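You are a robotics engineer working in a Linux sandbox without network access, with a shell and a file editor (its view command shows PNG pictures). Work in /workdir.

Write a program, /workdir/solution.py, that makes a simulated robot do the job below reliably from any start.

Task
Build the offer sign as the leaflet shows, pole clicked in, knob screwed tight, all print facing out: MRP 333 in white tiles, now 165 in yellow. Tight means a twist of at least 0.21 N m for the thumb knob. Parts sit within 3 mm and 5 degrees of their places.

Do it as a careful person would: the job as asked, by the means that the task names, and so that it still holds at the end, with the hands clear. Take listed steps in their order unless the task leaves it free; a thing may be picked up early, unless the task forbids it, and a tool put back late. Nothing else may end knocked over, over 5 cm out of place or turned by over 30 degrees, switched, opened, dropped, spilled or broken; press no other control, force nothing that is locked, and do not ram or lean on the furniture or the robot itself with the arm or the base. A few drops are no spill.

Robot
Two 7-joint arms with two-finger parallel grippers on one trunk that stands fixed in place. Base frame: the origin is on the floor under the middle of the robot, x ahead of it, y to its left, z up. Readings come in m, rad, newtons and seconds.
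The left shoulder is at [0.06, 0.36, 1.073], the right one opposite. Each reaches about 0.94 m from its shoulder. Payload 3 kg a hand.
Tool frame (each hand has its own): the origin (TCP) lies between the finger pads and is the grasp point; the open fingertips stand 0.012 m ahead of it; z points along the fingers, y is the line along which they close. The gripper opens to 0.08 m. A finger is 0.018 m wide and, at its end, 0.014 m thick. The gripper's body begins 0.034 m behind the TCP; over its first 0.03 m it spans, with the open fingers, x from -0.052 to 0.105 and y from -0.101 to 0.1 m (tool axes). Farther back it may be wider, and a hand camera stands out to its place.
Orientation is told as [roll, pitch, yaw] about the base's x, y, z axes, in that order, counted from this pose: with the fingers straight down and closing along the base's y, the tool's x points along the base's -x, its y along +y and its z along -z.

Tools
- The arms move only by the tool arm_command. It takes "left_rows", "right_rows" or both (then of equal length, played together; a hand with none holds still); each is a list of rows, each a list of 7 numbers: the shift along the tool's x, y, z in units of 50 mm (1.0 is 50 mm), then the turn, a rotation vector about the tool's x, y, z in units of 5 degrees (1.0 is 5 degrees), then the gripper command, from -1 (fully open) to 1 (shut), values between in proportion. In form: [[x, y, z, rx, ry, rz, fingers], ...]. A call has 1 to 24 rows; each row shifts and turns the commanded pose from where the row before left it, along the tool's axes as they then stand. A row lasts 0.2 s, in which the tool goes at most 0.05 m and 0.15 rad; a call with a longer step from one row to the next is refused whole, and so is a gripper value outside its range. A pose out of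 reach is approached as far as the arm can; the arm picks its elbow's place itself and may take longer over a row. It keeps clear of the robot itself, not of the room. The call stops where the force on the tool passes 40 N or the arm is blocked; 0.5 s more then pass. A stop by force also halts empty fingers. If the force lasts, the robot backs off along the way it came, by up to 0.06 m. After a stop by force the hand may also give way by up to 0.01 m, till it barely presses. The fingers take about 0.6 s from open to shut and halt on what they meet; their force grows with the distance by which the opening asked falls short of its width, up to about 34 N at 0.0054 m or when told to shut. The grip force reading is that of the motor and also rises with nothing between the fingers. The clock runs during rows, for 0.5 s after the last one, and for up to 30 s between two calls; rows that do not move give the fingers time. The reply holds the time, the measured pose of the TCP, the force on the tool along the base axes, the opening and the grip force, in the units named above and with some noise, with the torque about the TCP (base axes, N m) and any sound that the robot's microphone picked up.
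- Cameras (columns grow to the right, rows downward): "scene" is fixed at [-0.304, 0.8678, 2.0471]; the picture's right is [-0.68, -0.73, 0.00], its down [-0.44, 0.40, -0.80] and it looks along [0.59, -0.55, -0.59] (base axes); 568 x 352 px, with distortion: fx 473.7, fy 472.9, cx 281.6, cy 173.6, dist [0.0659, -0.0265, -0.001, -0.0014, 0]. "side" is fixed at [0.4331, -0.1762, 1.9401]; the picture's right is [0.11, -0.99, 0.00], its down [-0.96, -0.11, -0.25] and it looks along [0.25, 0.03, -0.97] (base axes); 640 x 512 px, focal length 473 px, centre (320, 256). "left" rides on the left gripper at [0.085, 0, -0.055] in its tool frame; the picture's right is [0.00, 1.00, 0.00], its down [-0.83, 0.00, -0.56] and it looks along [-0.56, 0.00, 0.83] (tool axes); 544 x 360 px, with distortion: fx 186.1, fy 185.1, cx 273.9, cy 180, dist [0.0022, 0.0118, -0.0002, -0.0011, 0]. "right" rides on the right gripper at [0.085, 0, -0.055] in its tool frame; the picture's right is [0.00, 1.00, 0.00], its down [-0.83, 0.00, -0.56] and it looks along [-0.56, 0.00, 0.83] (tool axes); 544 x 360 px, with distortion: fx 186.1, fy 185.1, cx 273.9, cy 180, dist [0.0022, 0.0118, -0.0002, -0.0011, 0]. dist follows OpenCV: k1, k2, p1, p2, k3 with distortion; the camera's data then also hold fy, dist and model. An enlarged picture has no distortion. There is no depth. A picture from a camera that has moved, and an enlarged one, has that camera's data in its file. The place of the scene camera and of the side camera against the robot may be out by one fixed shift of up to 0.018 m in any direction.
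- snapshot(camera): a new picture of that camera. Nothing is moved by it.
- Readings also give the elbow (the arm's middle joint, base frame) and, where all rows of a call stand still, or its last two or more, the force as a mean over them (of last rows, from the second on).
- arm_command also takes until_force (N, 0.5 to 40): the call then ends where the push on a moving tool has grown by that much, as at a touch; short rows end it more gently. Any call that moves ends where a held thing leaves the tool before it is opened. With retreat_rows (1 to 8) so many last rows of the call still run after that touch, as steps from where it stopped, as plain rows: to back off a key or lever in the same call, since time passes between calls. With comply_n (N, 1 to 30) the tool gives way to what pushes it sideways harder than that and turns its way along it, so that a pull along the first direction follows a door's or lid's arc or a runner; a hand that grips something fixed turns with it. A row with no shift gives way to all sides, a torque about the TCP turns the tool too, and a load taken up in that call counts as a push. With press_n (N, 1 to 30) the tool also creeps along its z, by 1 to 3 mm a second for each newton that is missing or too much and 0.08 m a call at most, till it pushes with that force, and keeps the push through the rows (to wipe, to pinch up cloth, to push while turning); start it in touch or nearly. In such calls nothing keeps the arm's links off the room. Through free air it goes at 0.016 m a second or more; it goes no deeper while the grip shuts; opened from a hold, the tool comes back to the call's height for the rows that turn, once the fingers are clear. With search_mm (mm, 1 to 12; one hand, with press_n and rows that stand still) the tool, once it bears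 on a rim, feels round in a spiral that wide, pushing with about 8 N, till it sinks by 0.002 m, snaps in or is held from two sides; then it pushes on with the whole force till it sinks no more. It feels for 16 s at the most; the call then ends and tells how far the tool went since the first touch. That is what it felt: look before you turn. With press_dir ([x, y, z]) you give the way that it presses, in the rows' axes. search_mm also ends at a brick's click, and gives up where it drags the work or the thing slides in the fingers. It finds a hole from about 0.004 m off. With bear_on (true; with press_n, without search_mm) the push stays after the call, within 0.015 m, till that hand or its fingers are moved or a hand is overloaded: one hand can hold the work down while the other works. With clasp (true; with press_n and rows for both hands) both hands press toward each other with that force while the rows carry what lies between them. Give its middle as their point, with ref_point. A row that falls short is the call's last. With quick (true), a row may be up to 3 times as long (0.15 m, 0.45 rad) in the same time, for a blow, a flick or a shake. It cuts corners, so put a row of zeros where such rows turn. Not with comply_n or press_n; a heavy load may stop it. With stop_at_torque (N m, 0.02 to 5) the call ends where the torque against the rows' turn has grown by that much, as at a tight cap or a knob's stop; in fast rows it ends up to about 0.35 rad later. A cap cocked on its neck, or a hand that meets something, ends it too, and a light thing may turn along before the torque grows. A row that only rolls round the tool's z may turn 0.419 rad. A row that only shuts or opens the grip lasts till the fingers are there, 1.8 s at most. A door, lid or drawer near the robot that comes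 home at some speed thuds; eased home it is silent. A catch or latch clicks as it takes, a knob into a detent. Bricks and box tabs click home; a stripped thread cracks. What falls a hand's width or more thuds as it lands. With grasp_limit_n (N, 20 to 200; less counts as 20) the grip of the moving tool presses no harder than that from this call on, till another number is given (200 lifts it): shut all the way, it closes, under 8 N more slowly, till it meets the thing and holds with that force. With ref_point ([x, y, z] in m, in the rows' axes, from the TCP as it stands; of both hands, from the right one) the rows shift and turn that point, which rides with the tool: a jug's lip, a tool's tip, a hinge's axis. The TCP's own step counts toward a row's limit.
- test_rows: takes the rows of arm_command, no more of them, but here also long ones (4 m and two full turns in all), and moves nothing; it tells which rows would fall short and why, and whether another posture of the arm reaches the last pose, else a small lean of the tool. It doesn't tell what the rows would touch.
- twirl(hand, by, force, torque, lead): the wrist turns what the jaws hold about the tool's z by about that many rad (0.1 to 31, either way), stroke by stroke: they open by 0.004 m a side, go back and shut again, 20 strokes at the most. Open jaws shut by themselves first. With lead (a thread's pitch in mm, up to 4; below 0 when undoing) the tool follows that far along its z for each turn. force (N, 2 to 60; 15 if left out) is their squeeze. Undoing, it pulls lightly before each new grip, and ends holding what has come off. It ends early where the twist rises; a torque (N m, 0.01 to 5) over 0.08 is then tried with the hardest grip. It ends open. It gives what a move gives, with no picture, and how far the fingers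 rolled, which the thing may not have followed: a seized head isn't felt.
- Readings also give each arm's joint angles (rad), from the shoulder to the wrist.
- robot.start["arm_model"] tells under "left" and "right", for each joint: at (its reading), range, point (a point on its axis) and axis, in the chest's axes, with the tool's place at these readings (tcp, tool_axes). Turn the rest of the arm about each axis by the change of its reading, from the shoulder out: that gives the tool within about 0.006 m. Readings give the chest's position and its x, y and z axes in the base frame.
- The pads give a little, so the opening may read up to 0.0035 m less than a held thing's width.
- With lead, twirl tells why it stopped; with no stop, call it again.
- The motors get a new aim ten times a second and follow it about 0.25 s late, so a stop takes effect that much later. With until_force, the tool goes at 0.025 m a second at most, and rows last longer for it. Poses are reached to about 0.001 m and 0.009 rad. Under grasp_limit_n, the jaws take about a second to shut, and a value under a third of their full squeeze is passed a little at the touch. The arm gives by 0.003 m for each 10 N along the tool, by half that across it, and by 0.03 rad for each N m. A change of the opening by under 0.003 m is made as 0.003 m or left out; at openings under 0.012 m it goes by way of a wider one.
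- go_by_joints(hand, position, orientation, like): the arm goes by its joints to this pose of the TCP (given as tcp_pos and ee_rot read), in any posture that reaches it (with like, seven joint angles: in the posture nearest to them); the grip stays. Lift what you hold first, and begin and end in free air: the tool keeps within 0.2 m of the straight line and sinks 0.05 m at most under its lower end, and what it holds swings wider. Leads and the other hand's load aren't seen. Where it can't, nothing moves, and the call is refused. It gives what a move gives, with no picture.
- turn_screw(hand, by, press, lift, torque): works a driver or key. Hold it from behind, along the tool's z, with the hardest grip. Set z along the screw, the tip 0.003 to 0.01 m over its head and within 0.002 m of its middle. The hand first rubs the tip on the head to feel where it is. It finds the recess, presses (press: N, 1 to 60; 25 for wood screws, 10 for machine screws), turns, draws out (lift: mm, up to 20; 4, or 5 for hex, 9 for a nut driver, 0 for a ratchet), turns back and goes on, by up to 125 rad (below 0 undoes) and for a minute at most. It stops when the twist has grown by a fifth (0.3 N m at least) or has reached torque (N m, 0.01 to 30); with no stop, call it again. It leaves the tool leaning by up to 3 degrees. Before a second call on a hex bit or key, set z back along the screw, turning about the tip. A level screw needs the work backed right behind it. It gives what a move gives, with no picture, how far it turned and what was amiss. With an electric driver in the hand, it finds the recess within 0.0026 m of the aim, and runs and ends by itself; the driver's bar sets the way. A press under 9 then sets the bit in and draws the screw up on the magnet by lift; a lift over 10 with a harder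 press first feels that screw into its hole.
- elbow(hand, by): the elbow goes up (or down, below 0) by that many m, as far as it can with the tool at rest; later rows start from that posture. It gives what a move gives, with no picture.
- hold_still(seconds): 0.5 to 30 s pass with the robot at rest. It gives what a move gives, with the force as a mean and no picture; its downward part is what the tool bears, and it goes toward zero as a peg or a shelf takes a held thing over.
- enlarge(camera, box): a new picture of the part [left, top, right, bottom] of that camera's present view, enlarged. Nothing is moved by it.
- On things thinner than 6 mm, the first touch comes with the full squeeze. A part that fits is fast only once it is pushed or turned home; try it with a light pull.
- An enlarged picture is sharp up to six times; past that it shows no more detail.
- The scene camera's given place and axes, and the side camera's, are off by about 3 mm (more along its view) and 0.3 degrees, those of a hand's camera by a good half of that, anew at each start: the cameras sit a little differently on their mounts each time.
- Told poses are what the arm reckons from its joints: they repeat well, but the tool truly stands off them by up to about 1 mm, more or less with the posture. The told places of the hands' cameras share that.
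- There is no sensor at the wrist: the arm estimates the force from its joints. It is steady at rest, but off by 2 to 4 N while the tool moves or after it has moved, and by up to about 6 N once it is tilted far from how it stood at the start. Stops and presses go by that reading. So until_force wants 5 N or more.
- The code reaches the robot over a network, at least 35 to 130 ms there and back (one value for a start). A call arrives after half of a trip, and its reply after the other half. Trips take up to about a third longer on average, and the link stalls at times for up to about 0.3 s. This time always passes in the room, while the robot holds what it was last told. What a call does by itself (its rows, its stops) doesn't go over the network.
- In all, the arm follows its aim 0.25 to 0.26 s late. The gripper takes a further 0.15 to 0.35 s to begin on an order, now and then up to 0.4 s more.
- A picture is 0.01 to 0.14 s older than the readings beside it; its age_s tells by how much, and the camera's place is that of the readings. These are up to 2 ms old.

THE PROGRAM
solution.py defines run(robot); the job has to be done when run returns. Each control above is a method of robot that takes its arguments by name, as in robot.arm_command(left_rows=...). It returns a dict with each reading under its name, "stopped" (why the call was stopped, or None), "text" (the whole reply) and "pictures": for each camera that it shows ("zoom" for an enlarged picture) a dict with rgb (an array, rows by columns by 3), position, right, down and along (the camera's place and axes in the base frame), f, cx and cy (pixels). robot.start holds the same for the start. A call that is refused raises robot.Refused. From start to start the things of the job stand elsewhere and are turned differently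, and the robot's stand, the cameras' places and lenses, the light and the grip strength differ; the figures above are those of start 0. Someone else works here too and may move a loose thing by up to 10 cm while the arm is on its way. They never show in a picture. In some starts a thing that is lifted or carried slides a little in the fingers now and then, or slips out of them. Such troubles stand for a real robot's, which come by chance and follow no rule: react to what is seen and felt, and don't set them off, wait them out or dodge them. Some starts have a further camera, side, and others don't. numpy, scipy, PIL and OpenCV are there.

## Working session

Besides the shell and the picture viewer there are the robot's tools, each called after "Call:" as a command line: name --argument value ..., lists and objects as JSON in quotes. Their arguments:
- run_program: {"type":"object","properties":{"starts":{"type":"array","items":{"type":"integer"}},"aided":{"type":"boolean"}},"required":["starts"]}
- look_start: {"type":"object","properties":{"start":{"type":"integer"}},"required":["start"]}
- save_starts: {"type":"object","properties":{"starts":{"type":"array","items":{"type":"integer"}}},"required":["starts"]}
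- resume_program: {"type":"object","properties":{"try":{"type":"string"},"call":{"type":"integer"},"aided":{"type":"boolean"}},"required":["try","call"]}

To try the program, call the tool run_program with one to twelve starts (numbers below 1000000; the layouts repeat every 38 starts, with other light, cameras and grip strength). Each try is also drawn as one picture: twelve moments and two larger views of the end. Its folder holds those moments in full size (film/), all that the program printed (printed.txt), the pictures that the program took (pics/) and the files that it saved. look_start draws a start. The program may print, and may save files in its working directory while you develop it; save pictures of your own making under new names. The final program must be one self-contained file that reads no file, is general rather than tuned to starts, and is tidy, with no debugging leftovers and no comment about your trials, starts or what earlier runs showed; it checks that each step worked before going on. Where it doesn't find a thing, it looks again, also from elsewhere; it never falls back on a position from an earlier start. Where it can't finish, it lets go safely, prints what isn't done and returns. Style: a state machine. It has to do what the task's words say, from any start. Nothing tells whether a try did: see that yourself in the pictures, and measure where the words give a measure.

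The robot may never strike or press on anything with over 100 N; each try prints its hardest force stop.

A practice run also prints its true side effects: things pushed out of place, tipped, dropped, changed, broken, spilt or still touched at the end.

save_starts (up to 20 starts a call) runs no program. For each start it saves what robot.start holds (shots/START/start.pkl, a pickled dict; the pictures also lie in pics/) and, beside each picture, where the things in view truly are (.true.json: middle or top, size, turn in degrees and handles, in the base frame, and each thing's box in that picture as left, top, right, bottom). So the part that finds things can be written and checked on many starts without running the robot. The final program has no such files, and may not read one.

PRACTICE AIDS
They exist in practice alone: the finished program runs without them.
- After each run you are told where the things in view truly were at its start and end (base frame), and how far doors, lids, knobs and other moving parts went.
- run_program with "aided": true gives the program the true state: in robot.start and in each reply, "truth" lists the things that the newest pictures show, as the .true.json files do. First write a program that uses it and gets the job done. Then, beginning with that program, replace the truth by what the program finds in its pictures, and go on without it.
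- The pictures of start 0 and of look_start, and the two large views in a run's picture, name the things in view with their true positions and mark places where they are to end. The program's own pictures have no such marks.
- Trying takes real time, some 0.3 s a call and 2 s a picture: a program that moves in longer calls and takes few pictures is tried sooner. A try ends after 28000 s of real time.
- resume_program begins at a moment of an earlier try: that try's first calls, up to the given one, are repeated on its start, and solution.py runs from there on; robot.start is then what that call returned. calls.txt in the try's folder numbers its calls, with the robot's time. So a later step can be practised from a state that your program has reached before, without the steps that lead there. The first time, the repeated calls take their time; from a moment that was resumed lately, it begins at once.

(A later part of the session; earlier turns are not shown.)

```bash
cd /workdir && cat src/00_head.py src/10_geometry.py src/20_shape.py src/30_parts.py
```

```text
"""Builds the offer sign as its leaflet shows."""

import math
from collections import Counter, namedtuple
from contextlib import contextmanager, suppress
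from functools import cached_property, lru_cache, partial
from itertools import islice, product

import cv2
import numpy as np
from scipy.spatial import ConvexHull
from scipy.spatial.transform import Rotation


# ---------------------------------------------------------------------------
# Geometry.  A pose is a 4x4 matrix.  Lengths are in m, but shapes are drawn in mm.
# ---------------------------------------------------------------------------

MM = 1e-3
DEG = math.pi / 180
EX, EY, EZ = np.eye(3)


def shift(x=0.0, y=0.0, z=0.0):
    pose = np.eye(4)
    pose[:3, 3] = x, y, z
    return pose


def turn(axis, angle=1.0):
    pose = np.eye(4)
    pose[:3, :3] = cv2.Rodrigues(np.asarray(axis, float) * angle)[0]
    return pose


def invert(pose):
    inverse = np.eye(4)
    inverse[:3, :3] = pose[:3, :3].T
    inverse[:3, 3] = -pose[:3, :3].T @ pose[:3, 3]
    return inverse


def carry(pose, points):
    return np.asarray(points, float) @ pose[:3, :3].T + pose[:3, 3]


def unit(vectors):
    vectors = np.asarray(vectors, float)
    return vectors / np.maximum(np.linalg.norm(vectors, axis=-1, keepdims=True), 1e-12)


def rotation_between(start, end):
    """Rotation vector, in base axes, that turns one pose into the other."""
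    return Rotation.from_matrix(end[:3, :3] @ start[:3, :3].T).as_rotvec()


def angle_between(start, end):
    return float(np.linalg.norm(rotation_between(start, end)))


def distance(start, end):
    return float(np.linalg.norm(start[:3, 3] - end[:3, 3]))


def nudged(pose, move=(0, 0, 0), rotation=(0, 0, 0)):
    """The pose moved along, and turned in place about, the base axes."""
    result = turn(rotation) @ pose
    result[:3, 3] = pose[:3, 3] + move
    return result


def raised(pose, height):
    return nudged(pose, (0, 0, height))


def drawn_back(tool, length):
    """The tool drawn up as steeply as its open fingers can leave what stands between them."""
    return nudged(tool, length * unit(EZ - tool[:3, 1] * tool[2, 1]))


def turned_about(pose, point, rotation):
    """The pose turned about one of its own points."""
    turned = nudged(pose, rotation=rotation)
    return nudged(turned, carry(pose, point) - carry(turned, point))


def standing(position, heading):
    """Pose of an upright part.  With heading 0 its print faces the robot."""
    return shift(*position) @ turn(EZ, heading - math.pi / 2)


def heading_of(pose):
    return math.atan2(pose[0, 0], -pose[1, 0])


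def tilt_of(pose):
    return math.acos(min(1.0, max(-1.0, pose[2, 2])))


def righted(pose, pivot):
    """The pose with its tilt taken out by a turn about the pivot."""
    upright = standing((0, 0, 0), heading_of(pose))
    return nudged(upright, pivot - carry(upright, carry(invert(pose), pivot)))


def wrapped(angle, period=2 * math.pi):
    return (angle + period / 2) % period - period / 2


# ---------------------------------------------------------------------------
# Shapes: edges to be matched with pictures, coloured skin, and convex solids
# that hide things from a camera and stand in the way of a hand.
# ---------------------------------------------------------------------------

class Solid:
    """A convex body given by its corners."""

    def __init__(self, corners):
        self.corners = np.asarray(corners, float)
        planes = np.unique(np.round(ConvexHull(self.corners).equations, 7), axis=0)
        self.normals, self.offsets = planes[:, :3], -planes[:, 3]

    def depth(self, points):
        """How far each point lies outside (a lower bound); below 0 inside."""
        return (points @ self.normals.T - self.offsets).max(axis=1)

    def hides(self, eye, points, shrink=0.35 * MM):
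        """Which of the points have this body between them and the eye."""
        room = self.offsets - shrink - points @ self.normals.T
        rate = (eye - points) @ self.normals.T
        rate[np.abs(rate) < 1e-12] = 1e-12
        reach = room / rate
        enter = np.where(rate < 0, reach, 0.0).max(axis=1)
        leave = np.where(rate > 0, reach, 1.0).min(axis=1)
        return enter < leave


class Shape:
    """A part's model.  x points to its right, y to its back and z up; drawn in mm."""

    def __init__(self, spacing=3.0):
        self.spacing = spacing
        self.points, self.tangents, self.radii = np.zeros((0, 3)), np.zeros((0, 3)), np.zeros(0)
        self.skin, self.solids = {}, []

    def _add_edge(self, points, tangents, radius=0.0):
        self.points = np.vstack([self.points, np.asarray(points) * MM])
        self.tangents = np.vstack([self.tangents, np.broadcast_to(tangents, np.shape(points))])
        self.radii = np.append(self.radii, np.full(len(points), radius * MM))

    def line(self, start, end, radius=0.0):
        """A straight edge; with a radius, the two outlines of a rod about it."""
        start, end = np.array(start, float), np.array(end, float)
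        count = int(np.linalg.norm(end - start) / self.spacing + 0.987)
        points = start + np.outer((np.arange(count) + 0.5) / count, end - start)
        for side in ((radius, -radius) if radius else (0.0,)):
            self._add_edge(points, unit(end - start), side)

    def ring(self, centre, radius, axis=2, count=None):
        count = count or max(10, int(2 * math.pi * radius / self.spacing + 0.987))
        angles = (np.arange(count) + 0.5) * 2 * math.pi / count
        spokes = np.insert(np.c_[np.cos(angles), np.sin(angles)], axis, 0.0, axis=1)
        self._add_edge(np.array(centre) + radius * spokes, np.cross(np.eye(3)[axis], spokes))

    def rectangle(self, centre, half_x, half_y, corner=0.0):
        """The straight sides of a level rectangle with rounded corners."""
        x, y, z = centre
        for side in (-1, 1):
            self.line((x - half_x + corner, y + side * half_y, z), (x + half_x - corner, y + side * half_y, z))
            self.line((x + side * half_x, y - half_y + corner, z), (x + side * half_x, y + half_y - corner, z))

    def prism(self, polygon, axis, low, high, edges=True):
        ends = [np.insert(np.array(polygon, float), axis, level, axis=1) for level in (low, high)]
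        self.solids.append(Solid(np.vstack(ends) * MM))
        if edges:
            for index in range(len(polygon)):
                self.line(ends[0][index], ends[1][index])
                for end in ends:
                    self.line(end[index - 1], end[index])

    def box(self, xs, ys, zs, edges=True):
        corners = [(xs[0], ys[0]), (xs[1], ys[0]), (xs[1], ys[1]), (xs[0], ys[1])]
        self.prism(corners, 2, *zs, edges=edges)

    def cylinder(self, centre, radius, low, high, axis=2):
        angles = np.arange(24) * math.pi / 12
        self.prism(np.array(centre) + radius * np.c_[np.cos(angles), np.sin(angles)], axis, low, high, edges=False)
        ends = [np.insert(np.array(centre, float), axis, level) for level in (low, high)]
        self.line(*ends, radius=radius)
        for end in ends:
            self.ring(end, radius, axis)

    def post(self, centre, half_x, half_y, corner, low, high):
        """An upright bar with rounded corners."""
        x, y = centre
        polygon = []
        for quarter, (side_x, side_y) in enumerate(((1, 1), (-1, 1), (-1, -1), (1, -1))):
            axis = (x + side_x * (half_x - corner), y + side_y * (half_y - corner))
            self.line((*axis, low), (*axis, high), radius=corner)
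            for angle in (quarter + np.array([0, 0.5, 1])) * math.pi / 2:
                polygon.append((axis[0] + corner * math.cos(angle), axis[1] + corner * math.sin(angle)))
        self.prism(polygon, 2, low, high, edges=False)
        for level in (low, high):
            self.rectangle((x, y, level), half_x, half_y, corner * 0.7)

    def paint(self, colour, xs, ys, zs, counts=(5, 1, 5)):
        """Marks a patch of the surface as having a colour."""
        grid = np.meshgrid(*[np.linspace(*span, count) for span, count in zip((xs, ys, zs), counts)])
        points = np.stack(grid, axis=-1).reshape(-1, 3) * MM
        self.skin[colour] = np.vstack([self.skin.get(colour, np.zeros((0, 3))), points])

    def add(self, other, pose):
        self.points = np.vstack([self.points, carry(pose, other.points)])
        self.tangents = np.vstack([self.tangents, other.tangents @ pose[:3, :3].T])
        self.radii = np.append(self.radii, other.radii)
        self.solids += [Solid(carry(pose, solid.corners)) for solid in other.solids]
        for colour, points in other.skin.items():
            self.skin[colour] = np.vstack([self.skin.get(colour, np.zeros((0, 3))), carry(pose, points)])
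        return self

    @cached_property
    def corners(self):
        return np.vstack([solid.corners for solid in self.solids])

    @cached_property
    def middle(self):
        return (self.corners.min(axis=0) + self.corners.max(axis=0)) / 2

    @cached_property
    def size(self):
        """Radius of a ball about the middle that holds the shape."""
        return float(np.linalg.norm(self.corners - self.middle, axis=1).max())

    @cached_property
    def hull(self):
        low, high = self.corners.min(axis=0), self.corners.max(axis=0)
        return Solid(list(product(*zip(low, high))))

    def hides(self, pose, eye, points):
        back = invert(pose)
        eye, points = carry(back, eye), carry(back, points)
        hidden = self.hull.hides(eye, points)
        if hidden.any():
            hidden[hidden] = np.any([solid.hides(eye, points[hidden]) for solid in self.solids], axis=0)
        return hidden

    def nearest(self, pose, points, most):
        """The least distance of the points from this shape, as far as it is under most."""
        points = carry(invert(pose), points)
        points = points[self.hull.depth(points) < most]
        return min([most] + [float(solid.depth(points).min()) for solid in self.solids if len(points)])

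    def outline(self, pose, eye):
        """Edge points and tangents in the base frame; those of rods depend on the eye."""
        points, tangents = carry(pose, self.points), self.tangents @ pose[:3, :3].T
        sight = eye - points
        sight -= tangents * np.sum(sight * tangents, axis=1, keepdims=True)
        sine = self.radii / np.maximum(np.linalg.norm(sight, axis=1), 0.04)
        spokes = np.cross(tangents, unit(sight)) * np.sqrt(1 - sine ** 2)[:, None] + unit(sight) * sine[:, None]
        return points + self.radii[:, None] * spokes, tangents


def clearance(bodies, obstacles, most):
    """The least distance between two lists of (shape, pose), as far as it is under most."""
    for (shape, pose), (other, place) in product(bodies, obstacles):
        if other.nearest(place, carry(pose, [shape.middle]), shape.size + most) < shape.size + most:
            most = other.nearest(place, carry(pose, shape.points), most)
            most = shape.nearest(pose, carry(place, other.points), most)
    return most


# ---------------------------------------------------------------------------
# The parts of the sign, their holders, the work station and the hand.
# Each part has its origin in the middle of its lower end.
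# ---------------------------------------------------------------------------

TABLE_TOP, HOLDER_TOP, FOOT_TOP = 0.876, 0.884, 0.888
TABLE_FRONT = -112.0
SLOT_DEPTH, THREAD_PITCH = 15.5, 1.0
YELLOW_SLOTS = [(29.1 + 47.8 * index, -68.0, 4.0) for index in (-1, 0, 1)]
WHITE_SLOTS = [(43.0 + 37.9 * index, -44.0, 64.0) for index in (-1, 0, 1)]
PLATE_SLOT, DISC_SLOT = (-43.7, -20.1, 105.5), (65.9, -20.1, 105.5)
RACK_WHITE = [(57.0 * index, -28.0, 8.0) for index in range(-2, 3)]
RACK_YELLOW = [(57.0 * index, 28.0, 8.0) for index in range(-2, 3)]
HOLDER_PLATE, HOLDER_DISC, HOLDER_POLE = (-70.0, -75.0, 8.0), (40.0, -55.0, 8.0), (118.0, 80.0, 8.0)
POLE_IN_FOOT, FRAME_ON_POLE, KNOB_ON_FRAME = (0, 0, 12.0), (0, 0, 54.5), (0, 0, 118.9)
SLEEVE_MOUTH = (0, 0, 69.3)
QUARTERS, TWELFTHS = range(0, 360, 90), range(0, 360, 30)


def at(place):
    """The pose of a place that is given in mm."""
    return shift(*np.array(place) * MM)


def add_slot(shape, place, width):
    x, y, floor = place
    half, rim = width / 2, floor + SLOT_DEPTH
    shape.box((x - half - 2.6, x + half + 2.6), (y - 5.2, y + 5.2), (floor, rim), edges=False)
    shape.rectangle((x, y, rim), half + 3.2, 5.2, 3.0)
    shape.rectangle((x, y, rim), half + 1.9, 3.9, 2.3)


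def make_foot():
    shape = Shape(4.0)
    shape.box((-94.7, 94.7), (-106.7, 22.7), (0.3, 11.7))
    shape.spacing = 1.5
    shape.post((0, 0), 13.2, 13.2, 4.0, 12, 48)
    shape.rectangle((0, 0, 48), 10.8, 10.8, 2.5)
    shape.paint("light", (-85, 85), (-98, 14), (12, 12), (7, 5, 1))
    return shape


def make_pole():
    shape = Shape(4.0)
    shape.post((0, 0), 8, 8, 1.2, 0, 170)
    shape.spacing = 1.2
    for level in (0, 170):
        shape.rectangle((0, 0, level), 7.9, 7.9, 1.5)
    shape.cylinder((0, 0), 2.9, 170, 181)
    return shape


def make_frame():
    shape = Shape()
    wall = [(-73.5, 0), (12, 0), (12, 30), (-11, 105.5), (-25.7, 105.5), (-73.5, 15)]
    for span in ((-107, -104.1), (104.1, 107)):
        shape.prism(wall, 0, *span)
    for ys, zs in (((-73.5, -46.3), (0.3, 3.5)), ((-49.7, -46.3), (3.5, 64.4)), ((-49.7, -22.4), (61, 64.4)),
                   ((-25.8, -22.4), (64.4, 105.5)), ((-25.8, -11), (102.1, 105.5))):
        shape.box((-104.1, 104.1), ys, zs, edges=False)
    for y, z in ((-73.5, 3.5), (-49.7, 3.5), (-49.7, 64.4), (-25.8, 64.4), (-25.8, 105.5), (-11, 105.5),
                 (-11, 102.1), (-22.4, 61), (-46.3, 0.3)):
        shape.line((-104.1, y, z), (104.1, y, z))
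    for places, width in ((YELLOW_SLOTS, 40), (WHITE_SLOTS, 30), ([PLATE_SLOT], 110), ([DISC_SLOT], 30)):
        for place in places:
            add_slot(shape, place, width)
    shape.spacing = 1.5
    shape.post((0, 0), 11.7, 11.7, 4.0, 69.3, 115.5)
    shape.box((-11.9, 11.9), (-11.9, 11.9), (115.5, 118.9))
    shape.ring((0, 0, 118.9), 3.9)
    for y, zs in ((-49.7, (25, 58)), (-46.3, (10, 55)), (-25.8, (84, 100)), (-22.4, (70, 98))):
        shape.paint("green", (-30, 95), (y, y), zs, (6, 1, 2))
    for x in (-107, 107):
        shape.paint("green", (x, x), (-45, -10), (15, 60), (1, 2, 2))
    return shape


def make_knob():
    shape = Shape(1.5)
    shape.cylinder((0, 0), 8, 0, 10)
    shape.cylinder((0, 0), 13.75, 10, 24)
    for level, hole in ((0, 4.3), (24, 3.5)):
        shape.ring((0, 0, level), hole, count=24)
        shape.paint("dark", (-5, 5), (-5, 5), (level, level), (2, 2, 1))
        shape.paint("hole", (-1, 1), (-1, 1), (level, level), (5, 5, 1))
    for side in (-13.75, 13.75):
        shape.paint("dark", (-2, 2), (side, side), (13, 21), (2, 1, 2))
    return shape


def make_card(width, height, colour):
    shape = Shape(1.5 if width < 50 else 2.5)
    half = width / 2 - 0.1
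    shape.box((-half, half), (-1.9, 1.9), (0.1, height - 0.1))
    shape.spacing = 0.5
    for x, z in product((-half, half), (0.1, height - 0.1)):
        shape.line((x, -1.4, z), (x, 1.4, z))
    for y in (-1.6, 1.6):
        shape.paint(colour, (3.5 - half, half - 3.5), (y, y), (SLOT_DEPTH + 4, height - 4), (2, 1, 4))
        shape.paint(colour, (3.5 - half, half - 3.5), (y, y), (height - 2.5, height - 2.5), (4, 1, 1))
    shape.paint(colour, (3.5 - half, half - 3.5), (0, 0), (height - 0.3, height - 0.3), (4, 1, 1))
    return shape


def make_disc():
    shape = Shape(2.0)
    shape.cylinder((0, 55), 35.9, -2, 2, axis=1)
    shape.spacing = 1.0
    shape.box((-14.9, 14.9), (-1.9, 1.9), (0.1, 22))
    shape.paint("yellow", (-14, 14), (-1.7, -1.7), (42, 68), (5, 1, 2))
    shape.paint("red", (-20, 20), (1.7, 1.7), (35, 75), (3, 1, 3))
    for angle in np.arange(-120, 121, 30) * DEG:
        x, z = 35.4 * math.sin(angle), 55 + 35.4 * math.cos(angle)
        shape.paint("red", (x, x), (0, 0), (z, z), (1, 1, 1))
    return shape


def make_holder(half_x, half_y, slots):
    shape = Shape(6.0)
    shape.box((-half_x, half_x), (-half_y, half_y), (0, 8))
    for place, width in slots:
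        add_slot(shape, place, width)
    return shape


def make_station():
    """The table and all that stands round the work, about the middle of the tile rack."""
    shape = Shape()
    shape.box((-600, 1200), (TABLE_FRONT, 600), (-60, 0), edges=False)
    shape.box((-600, 1200), (278, 600), (295, 900), edges=False)
    shape.box((-600, 1200), (325, 600), (0, 295), edges=False)
    shape.box((765, 825), (268, 325), (0, 295), edges=False)
    shape.box((885, 1200), (150, 325), (0, 295), edges=False)
    shape.box((435, 545), (152, 238), (0, 33), edges=False)
    shape.box((-475, -365), (150, 325), (0, 295), edges=False)
    shape.box((-800, -560), (40, 325), (0, 295), edges=False)
    leaflet = Shape()
    leaflet.prism([(-97, 0), (97, 0), (60, 266), (30, 266)], 0, -210, 210, edges=False)
    return shape.add(leaflet, at((-57, 200, 0)) @ turn(EZ, 12 * DEG))


FOOT, POLE, FRAME, KNOB, DISC = make_foot(), make_pole(), make_frame(), make_knob(), make_disc()
WHITE_TILE, YELLOW_TILE = make_card(30, 43, "light"), make_card(40, 61, "yellow")
PLATE = make_card(110, 45, "purple")
RACK = make_holder(145, 50, [(place, 30) for place in RACK_WHITE] + [(place, 40) for place in RACK_YELLOW])
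HOLDER = make_holder(135, 100, [(HOLDER_PLATE, 110), (HOLDER_DISC, 30)])
HOLDER.box((106, 130), (68, 92), (8, 38), edges=False)
STATION = make_station()
TILES = (WHITE_TILE, YELLOW_TILE)
CARDS = (*TILES, PLATE, DISC)


@lru_cache(maxsize=None)
def ways_to_rest(shape, fallen=True):
    """The poses in which a shape may be found on a level top, with its middle over the origin."""
    all_round = range(0, 360, 15)
    if shape is KNOB:
        ways = [(0, 0), (180, 0), *product([90] * fallen, range(0, 360, 20))]
    elif shape in CARDS:
        ways = product([90, -90], all_round)
    elif shape is POLE:
        ways = product([90], all_round)
    else:
        ways = product([0], range(-30, 31, 15) if shape in (RACK, HOLDER) else all_round)
    poses = [standing((0, 0, 0), heading * DEG) @ turn(EX, tumble * DEG) for tumble, heading in ways]
    return [nudged(pose, -np.append(carry(pose, shape.middle)[:2], carry(pose, shape.corners)[:, 2].min()))
            for pose in poses]


def finger_marks(gap):
    """The edges by which the fingers show in the hand's own camera, in tool axes."""
    shape = Shape(1.5)
    for side in (-1, 1):
        for ends in (((8.82, 9.43, 8.0), (8.82, 9.43, -4.5)), ((8.82, 14.33, 8.0), (8.82, 14.33, -4.5)),
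                     ((8.82, 2, 9.3), (8.82, 13, 9.3)), ((8.82, 2, -5.82), (8.82, 8.5, -5.82)),
                     ((-8.82, 2, -5.82), (-8.82, 7, -5.82)), ((7.5, 8, -6.33), (-7.5, 8, -6.33)),
                     ((9, 8.9, -7.7), (9, 17.07, -20)), ((-9, 8.6, -7.5), (-9, 13.06, -16)),
                     ((9, 16.58, -7.7), (9, 24.94, -20))):
            shape.line(*[(x, side * (gap / MM / 2 + y), z) for x, y, z in ends])
    shape.box((-18, 18), (-102, 102), (-105, -34), edges=False)
    return shape


@lru_cache(maxsize=None)
def finger_shape(gap_mm):
    shape = Shape(4.0)
    for side in (-1, 1):
        inner = side * gap_mm / 2
        pad = [(-8.9, -6), (8.9, -6), (8.9, 9.3), (5.5, 12), (-5.5, 12), (-8.9, 9.3)]
        shape.prism(pad, 1, inner, inner + side * 14.3)
        shank = [(8, -6), (15.6, -6), (26.5, -23), (26.5, -34), (10, -34)]
        shape.prism([(inner + side * y, z) for y, z in shank], 0, -9.5, 9.5)
    shape.box((-18, 18), (-102, 102), (-105, -34), edges=False)
    return shape


def make_hand():
    """The gripper's body with its camera and wrist, in tool axes, and a little air round it."""
    shape = Shape(9.0)
    shape.box((-22, 22), (-106, 106), (-109, -30))
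    shape.box((-56, -18), (-20, 20), (-84, -39))
    shape.prism([(67, -41), (110, -41), (110, -83), (28, -104), (18, -81)], 1, -17, 17)
    shape.cylinder((0, 0), 49, -200, -101)
    shape.box((-24, 24), (-88, -40), (-152, -105))
    return shape


HAND = make_hand()
```

```bash
cd /workdir && cat src/40_vision.py src/45_digits.py
```

```text
# ---------------------------------------------------------------------------
# Vision: shapes are searched for in pictures and then fitted to their edges.
# ---------------------------------------------------------------------------

class View:
    """An undistorted picture, its camera's pose, and the (shape, pose) pairs in the way."""

    BINS = 8

    def __init__(self, rgb, camera, focal, centre, blockers=(), white=(1.0, 1.0, 1.0)):
        self.rgb, self.camera, self.focal = rgb, camera, focal
        self.centre = np.array(centre, float) - 0.5
        self.blockers, self.white = list(blockers), np.array(white, np.float32)
        self._maps = {}

    @property
    def eye(self):
        return self.camera[:3, 3]

    def project(self, points):
        local = (points - self.eye) @ self.camera[:3, :3]
        depth = np.maximum(local[..., 2], 1e-3)
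        return self.centre + self.focal * local[..., :2] / depth[..., None], depth

    def inside(self, pixels, border=3):
        height, width = self.rgb.shape[:2]
        return ((pixels > border) & (pixels < (width - 1 - border, height - 1 - border))).all(axis=-1)

    def sees(self, points, blockers=(), border=3):
        seen = self.inside(self.project(points)[0], border)
        for shape, pose in [*blockers, *self.blockers]:
            if seen.any():
                seen[seen] = ~shape.hides(pose, self.eye, points[seen])
        return seen

    def edge_normals(self, points, tangents):
        """Unit normals of edges in the picture, and how little the edges are foreshortened."""
        pixels, depth = self.project(points)
        along = (self.project(points + 1e-4 * tangents)[0] - pixels) * (depth / self.focal / 1e-4)[:, None]
        return unit(along[:, ::-1] * (1, -1)), np.minimum(np.linalg.norm(along, axis=1), 1.0)

    @staticmethod
    def sample(image, pixels):
        flat = np.clip(pixels, -9, 9999).astype(np.float32).reshape(-1, pixels.shape[-2], 2)
        values = cv2.remap(image, flat, None, cv2.INTER_LINEAR, borderValue=0)
        return values.reshape(pixels.shape[:-1] + image.shape[2:])

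    @cached_property
    def gradients(self):
        """Gradients of the colour planes along x and y, in units of the picture's grain."""
        smooth = cv2.GaussianBlur(np.sqrt(self.rgb.astype(np.float32) + 4), (0, 0), 0.9)
        pair = [cv2.Scharr(smooth, -1, 1, 0), cv2.Scharr(smooth, -1, 0, 1)]
        grain = max(float(np.percentile(np.linalg.norm(pair[0], axis=2), 40)), 0.3)
        return [part / grain for part in pair]

    def edge_map(self, tolerance):
        """For each edge direction: how well an edge within so many pixels shows."""
        tolerance = max(1, int(round(tolerance)))
        if tolerance not in self._maps:
            grad_x, grad_y = self.gradients
            angles = np.arange(self.BINS) * math.pi / self.BINS
            across = [np.linalg.norm(grad_x * math.cos(a) + grad_y * math.sin(a), axis=2) for a in angles]
            disc = cv2.getStructuringElement(cv2.MORPH_ELLIPSE, (tolerance // 2 * 2 + 1,) * 2)
            layers = []
            for index, angle in enumerate(angles):
                layer = np.maximum(across[index] - across[index - self.BINS // 2], 0)
                layer = cv2.filter2D(layer, -1, streak(angle + math.pi / 2, 4))
                layer = cv2.dilate(layer ** 2 / (layer ** 2 + 4), disc)
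                layers.append(cv2.GaussianBlur(layer, (0, 0), 0.4 * tolerance + 0.3))
            layers = np.array(layers)
            self._maps[tolerance] = layers - 0.8 * layers.mean(axis=0)
        return self._maps[tolerance]

    def colour_map(self, colour):
        if colour not in self._maps:
            self._maps[colour] = colour_likeness(cv2.GaussianBlur(self.rgb, (0, 0), 1.3) / self.white, colour)
        return self._maps[colour]

    def edge_offsets(self, pixels, normals, reach):
        """Edges found across each model point: their offsets in pixels and their strengths."""
        steps = np.arange(-reach - 1, reach + 2)
        tangents = normals[:, ::-1] * (1, -1)
        spots = pixels[:, None] + steps[None, :, None] * normals[:, None]
        grad_x, grad_y = (sum(self.sample(part, spots + k * tangents[:, None]) for k in (-3, -1.5, 0, 1.5, 3)) / 5
                          for part in self.gradients)
        across = np.linalg.norm(grad_x * normals[:, :1, None] + grad_y * normals[:, 1:, None], axis=2)
        along = np.linalg.norm(grad_x * tangents[:, :1, None] + grad_y * tangents[:, 1:, None], axis=2)
        before, here, after = across[:, :-2], across[:, 1:-1], across[:, 2:]
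        peaks = (here > before) & (here >= after) & (here > 1.5) & (here > 2 * along[:, 1:-1])
        offsets = steps[1:-1] + 0.5 * (after - before) / np.maximum(2 * here - before - after, 1e-6)
        return np.where(peaks, offsets, 0.0), np.where(peaks, (here - 1) / (here + 2.5), 0.0)


def streak(angle, half):
    """A filter that averages along a direction."""
    x, y = np.meshgrid(*[np.arange(-half, half + 1.0)] * 2)
    along, across = x * math.cos(angle) + y * math.sin(angle), y * math.cos(angle) - x * math.sin(angle)
    kernel = np.exp(-across ** 2 / 0.6 - along ** 2 / half ** 2)
    return (kernel / kernel.sum()).astype(np.float32)


def ramp(values, low, high):
    return np.clip((values - low) / (high - low), 0, 1).astype(np.float32)


def colour_likeness(image, colour):
    """From 0 to 1: how much each pixel has one of the parts' colours."""
    red, green, blue = np.moveaxis(np.log(image.astype(np.float32) + 6), -1, 0)
    light = (red + green + blue) / 3
    plain = ramp(np.maximum(abs(red - green), abs(blue - green)), 0.30, 0.18)
    if colour == "yellow":
        return ramp(np.minimum(red, green) - blue, 0.35, 0.6) * ramp(red - green, 0.45, 0.3) * ramp(red, 4.0, 4.4)
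    if colour == "red":
        return ramp(red - np.maximum(green, blue), 0.3, 0.55)
    if colour == "purple":
        return ramp(blue - green, 0.28, 0.45) * ramp(red - green, 0.02, 0.12)
    if colour == "green":
        return ramp(green - red, 0.14, 0.24) * ramp(blue - green, 0.13, 0.06) * ramp(blue - green, -0.25, -0.15)
    if colour == "light":
        return plain * ramp(light, 4.35, 4.6)
    if colour == "hole":
        return ramp(light, 3.4, 3.1)
    return ramp(light, 4.3, 4.05) * ramp(blue - red, 0.22, 0.12) * ramp(green - red, 0.16, 0.1)


Match = namedtuple("Match", "pose score")
CELL = 0.08
NO_SHIFT = np.zeros((1, 3))


def search(shape, guesses, views, span, step, others=(), keep=4):
    """Tries each guess at all level shifts up to span; gives the best distinct matches."""
    ticks = np.arange(-round(span / step), round(span / step) + 1) * step
    shifts = np.array([(x, y, 0.0) for x, y in product(ticks, ticks)])
    some = thinned(np.arange(len(shape.points)), 300)
    matches = []
    for guess in guesses:
        blockers = [(shape, guess), *others]
        sums, weight = np.zeros(len(shifts)), 0.0
        for view in views:
            pixel, depth = view.project(carry(guess, shape.middle))
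            if view.inside(pixel, -0.5 * view.focal * shape.size / depth):
                points, tangents = (table[some] for table in shape.outline(guess, view.eye))
                chosen = thinned(np.flatnonzero(view.sees(points, blockers, -99)), 120)
                normals, weights = view.edge_normals(points[chosen], tangents[chosen])
                bins = np.round(np.arctan2(normals[:, 1], normals[:, 0]) / math.pi * View.BINS).astype(int) % View.BINS
                column, row, inside = _lookup(view, points[chosen], shifts)
                sums += (view.edge_map(min(step * view.focal / depth, 12))[bins, row, column] * inside) @ weights
                weight += inside @ weights
        scores = sums / np.maximum(weight, 25) * (0.2 + 0.8 * colour_share(shape, guess, views, others, shifts))
        scores *= exposure(shape, guess, views, others, shifts)
        matches.append(Match(nudged(guess, shifts[np.argmax(scores)]), float(scores.max())))
    distinct = []
    for match in sorted(matches, key=lambda m: -m.score):
        if len(distinct) < keep and all(
                distance(match.pose, m.pose) > 3 * step or angle_between(match.pose, m.pose) > 25 * DEG for m in distinct):
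            distinct.append(match)
    return distinct


def colour_share(shape, pose, views, others=(), shifts=NO_SHIFT):
    """For each shift of the pose: the share of the shape's skin that shows in its colours."""
    sums, counts = np.ones((2, len(shifts)))
    for view, (colour, skin) in product(views, shape.skin.items()):
        if colour == "hole" and abs(unit(view.eye - pose[:3, 3]) @ pose[:3, 2]) < 0.6:
            continue
        skin = carry(pose, skin[thinned(np.arange(len(skin)), 80)])
        column, row, inside = _lookup(view, skin[view.sees(skin, [(shape, pose), *others], -99)], shifts)
        sums += (view.colour_map(colour)[row, column] * inside).sum(axis=1)
        counts += inside.sum(axis=1)
    return sums / counts


def exposure(shape, pose, views, others, shifts=NO_SHIFT):
    """For each shift of the pose: 1, or less where the shape would be hidden for the most part."""
    points = carry(pose, shape.points[thinned(np.arange(len(shape.points)), 9)]) + shifts[:, None]
    seen = np.any([view.sees(points.reshape(-1, 3), others) for view in views], axis=0)
    return np.minimum(seen.reshape(len(shifts), -1).mean(axis=1) / 0.6, 1.0)


def rests_freely(shape, pose, others):
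    """Whether a shape at this pose is neither sunk into a larger thing nor afloat."""
    gap = clearance([(shape, pose)], [body for body in others if body[0].size > shape.size], 3 * MM)
    return gap > -2.5 * MM and (gap < 3 * MM or carry(pose, shape.corners)[:, 2].min() < TABLE_TOP + MM)


def find(shape, rests, spots, views, others=(), levels=(TABLE_TOP,)):
    """Looks for a shape round the spots, in each of its ways to rest and on each level."""
    step = min(shape.size / 6, 12 * MM)
    cube = np.array(list(product(*[np.linspace(-CELL / 2, CELL / 2, 9)] * 2, (-shape.size / 4, 0, shape.size / 4))))
    guesses = []
    for spot in spots:
        place = shift(*spot, np.mean(levels))
        cloud = carry(place @ rests[0], shape.middle) + cube
        if not shape.skin or any(
                view.sample(view.colour_map(colour), view.project(cloud)[0])[view.sees(cloud, others)].sum() > 1
                for view, colour in product(views, shape.skin)):
            guesses += [place @ rest for rest in rests]
    best = Match(None, 0.0)
    for rough in search(shape, guesses, views, CELL / 2, step, others, keep=4):
        for level in levels:
            turns = [nudged(rough.pose, (0, 0, level - np.mean(levels)), (0, 0, angle * DEG)) for angle in range(-9, 10, 3)]
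            pose = search(shape, turns, views, 2 * step, step / 4, others, keep=1)[0].pose
            if rests_freely(shape, pose, others):
                pose, score = fit(shape, pose, views, freedoms(move=(4, 4, 0), rotation=(0, 0, 2)), others, tries=4)
                best = max(best, Match(pose, score * exposure(shape, pose, views, others)[0]), key=lambda m: m.score)
    return best


def thinned(indices, most):
    return indices if len(indices) <= most else indices[np.linspace(0, len(indices) - 1, most).astype(int)]


def _lookup(view, points, shifts):
    pixels = np.rint(view.project(points[None] + shifts[:, None])[0])
    inside = view.inside(pixels, 0)
    pixels = np.where(inside[..., None], pixels, 0).astype(int)
    return pixels[..., 0], pixels[..., 1], inside


class EdgeSet:
    """The edges that pictures show near a shape at a pose, and how a small move would meet them."""

    def __init__(self, shape, pose, views, reach, others=(), pivot=None):
        self.pivot = carry(pose, shape.middle) if pivot is None else pivot
        rows = [self._gather(shape, pose, view, reach, others) for view in views]
        rows = [row for row in rows if row]
        self.count = sum(len(row[0]) for row in rows)
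        if rows:
            self.rates, self.offsets, self.strengths, self.weights, self.pixel = (
                np.concatenate(column) for column in zip(*rows))

    def _gather(self, shape, pose, view, reach, others):
        points, tangents = shape.outline(pose, view.eye)
        seen = view.sees(points, [(shape, pose), *others])
        if not seen.any():
            return None
        points, tangents = points[seen], tangents[seen]
        pixels, depth = view.project(points)
        normals, weights = view.edge_normals(points, tangents)
        pixel = depth / view.focal
        rates = np.stack([np.sum((view.project(points + 1e-5 * axis)[0] - pixels) * normals, axis=1)
                          for axis in np.eye(3)], axis=1) * pixel[:, None] / 1e-5
        offsets, strengths = view.edge_offsets(pixels, normals, int(np.clip(reach / np.median(pixel), 3, 45)))
        strongest = np.argsort(-strengths, axis=1)[:, :7]
        offsets, strengths = (np.take_along_axis(table, strongest, axis=1) for table in (offsets, strengths))
        rates = np.hstack([rates, np.cross(points - self.pivot, rates)])
        return rates, offsets * pixel[:, None], strengths, weights, pixel

    def likeness(self, moves, blur):
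        """For each move and model point, how near and strong its edges are."""
        misses = self.offsets[None] - (moves @ self.rates.T)[:, :, None]
        spread = blur ** 2 + (0.6 * self.pixel[:, None]) ** 2
        return self.strengths * np.exp(-misses ** 2 / (2 * spread)), misses

    def score(self, moves, blur):
        return self.likeness(moves, blur)[0].max(axis=2) @ self.weights / self.weights.sum()

    def settle(self, move, freedom, blurs, drift):
        """Least squares on the nearest edges.  A move is freedom @ (numbers of about 1)."""
        for blur in blurs:
            likeness, misses = (table[0] for table in self.likeness((freedom @ move)[None], blur))
            best = likeness.argmax(axis=1)[:, None]
            miss = np.take_along_axis(misses, best, axis=1)[:, 0]
            weight = np.take_along_axis(likeness, best, axis=1)[:, 0] * self.weights
            weight = weight / (4 * (max(blur / 2, 0.25 * MM) ** 2 + (0.6 * self.pixel) ** 2))
            rates = self.rates @ freedom
            normal = rates.T @ (rates * weight[:, None]) + np.eye(len(move))
            move = move + np.linalg.solve(normal, rates.T @ (weight * miss) - move - drift)
        return move


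def freedoms(axes=np.eye(4), move=(0, 0, 0), rotation=(0, 0, 0)):
    """The moves that a fit may make: so many mm along, and degrees about, the given axes."""
    table = np.zeros((6, 6))
    table[:3, :3] = axes[:3, :3] * np.array(move) * MM
    table[3:, 3:] = axes[:3, :3] * np.array(rotation) * DEG
    return table[:, np.abs(table).sum(axis=0) > 0]


def fit(shape, pose, views, freedom, others=(), pivot=None, tries=10):
    """Fits a pose to the pictures' edges.  The score tells how well the edges and colours show."""
    pivot = shape.middle if pivot is None else invert(pose)[:3] @ np.append(pivot, 1)
    reach = np.abs(freedom[:3]).sum(axis=1).max() + shape.size * np.abs(freedom[3:]).sum(axis=1).max()
    drift = np.zeros(freedom.shape[1])
    for stage, reach in enumerate((float(np.clip(reach, 2 * MM, 12 * MM)), 2 * MM, 1.2 * MM)):
        edges = EdgeSet(shape, pose, views, reach, others, carry(pose, pivot))
        if edges.count < 8:
            return Match(pose, 0.0)
        if stage == 0:
            starts = np.random.default_rng(0).uniform(-1, 1, (300, len(drift)))
            starts[0] = 0
            ranking = np.concatenate([edges.score(chunk @ freedom.T, reach / 6) for chunk in np.split(starts, 6)])
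            blurs = np.geomspace(max(reach / 5, 0.6 * MM), 0.3 * MM, 7)
            moves = np.array([edges.settle(starts[index], freedom, blurs, drift)
                              for index in (0, *np.argsort(-ranking)[:tries])])
            steps = moves @ freedom.T
            shifts = steps[:, :3] + np.cross(steps[:, 3:], carry(pose, shape.middle) - edges.pivot)
            scores = edges.score(steps, 0.35 * MM) * (0.7 + 0.3 * colour_share(shape, pose, views, others, shifts))
            move = moves[np.argmax(scores - 0.004 * (moves ** 2).sum(axis=1))]
        else:
            move = edges.settle(0 * drift, freedom, np.array([0.7, 0.5, 0.4, 0.3]) * MM, drift)
        drift += move
        step = freedom @ move
        pose = shift(*(edges.pivot + step[:3])) @ turn(step[3:]) @ shift(*-edges.pivot) @ pose
    colour = colour_share(shape, pose, views, others)[0]
    return Match(pose, float(edges.score(step[None], 0.45 * MM)[0] * (0.5 + 0.5 * colour)))


# ---------------------------------------------------------------------------
# The digits on the tiles.
# ---------------------------------------------------------------------------

DIGITS = "1235678"
GLYPHS = np.array([list(word) for word in """
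    ########## ...####... ..######.. #########. ...#####.. ########## ..######..
    ########## .########. .########. #########. .########. ########## .########.
    ########## .########. ########## #########. .########. ########## .###..###.
    ...####### ####..#### .##...#### ###....... ###....##. ......#### ####..####
    ...####### ......#### ......#### ###....... ###....... .....####. .###..###.
    ...####### ......###. .....####. ########.. ###.####.. .....####. .########.
    ...####### .....####. ....####.. #########. #########. ....####.. .########.
    ...####### .....###.. ....#####. ####..#### ########## ....####.. .########.
    ...####### ....###... ......#### ......#### ####...### ...####... ####..####
    ...####### ...####... ......#### ......#### ####...### ...####... ###....###
    ...####### .#####.... ####..#### ####..#### ####..#### ..####.... ####..####
    ...####### #########. ########## #########. .######### ..####.... ##########
    ...####### ########## .########. .########. .########. .#####.... .########.
    ...####### ########## ..######.. ..#####... ...####... .####..... ..#####...
""".split()]).reshape(14, len(DIGITS), 10).transpose(1, 0, 2) == "#"


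def read_digit(shape, pose, view):
    """The digit on the front of a tile, or None."""
    right, _, top = shape.corners.max(axis=0) / MM
    x, z = np.meshgrid(np.arange(2.5 - right, right - 2.5, 0.4), np.arange(top - 1.5, SLOT_DEPTH + 1.5, -0.4))
    pixels = view.project(carry(pose, np.stack([x, np.full_like(x, -2), z], axis=-1) * MM))[0]
    if not view.inside(pixels, 0).all():
        return None
    face = cv2.GaussianBlur(view.sample(view.rgb[..., 1].astype(np.float32), pixels), (0, 0), 1.0)
    face /= cv2.morphologyEx(face, cv2.MORPH_CLOSE, np.ones((35, 35))) + 1
    dark = np.percentile(face, 5)
    count, labels, boxes, _ = cv2.connectedComponentsWithStats((face < (dark + 1) / 2).astype(np.uint8))
    if count < 2 or dark > 0.7:
        return None
    largest = 1 + np.argmax(boxes[1:, cv2.CC_STAT_AREA])
    left, upper, width, height = boxes[largest, :4]
    ink = (labels == largest)[upper:upper + height, left:left + width].astype(np.float32)
    ink = cv2.resize(ink, (10, 14), interpolation=cv2.INTER_AREA)
    misfits = np.abs(GLYPHS - ink).mean(axis=(1, 2))
    return DIGITS[np.argmin(misfits)] if misfits.min() < 0.2 and height > 0.6 * len(face) else None
```

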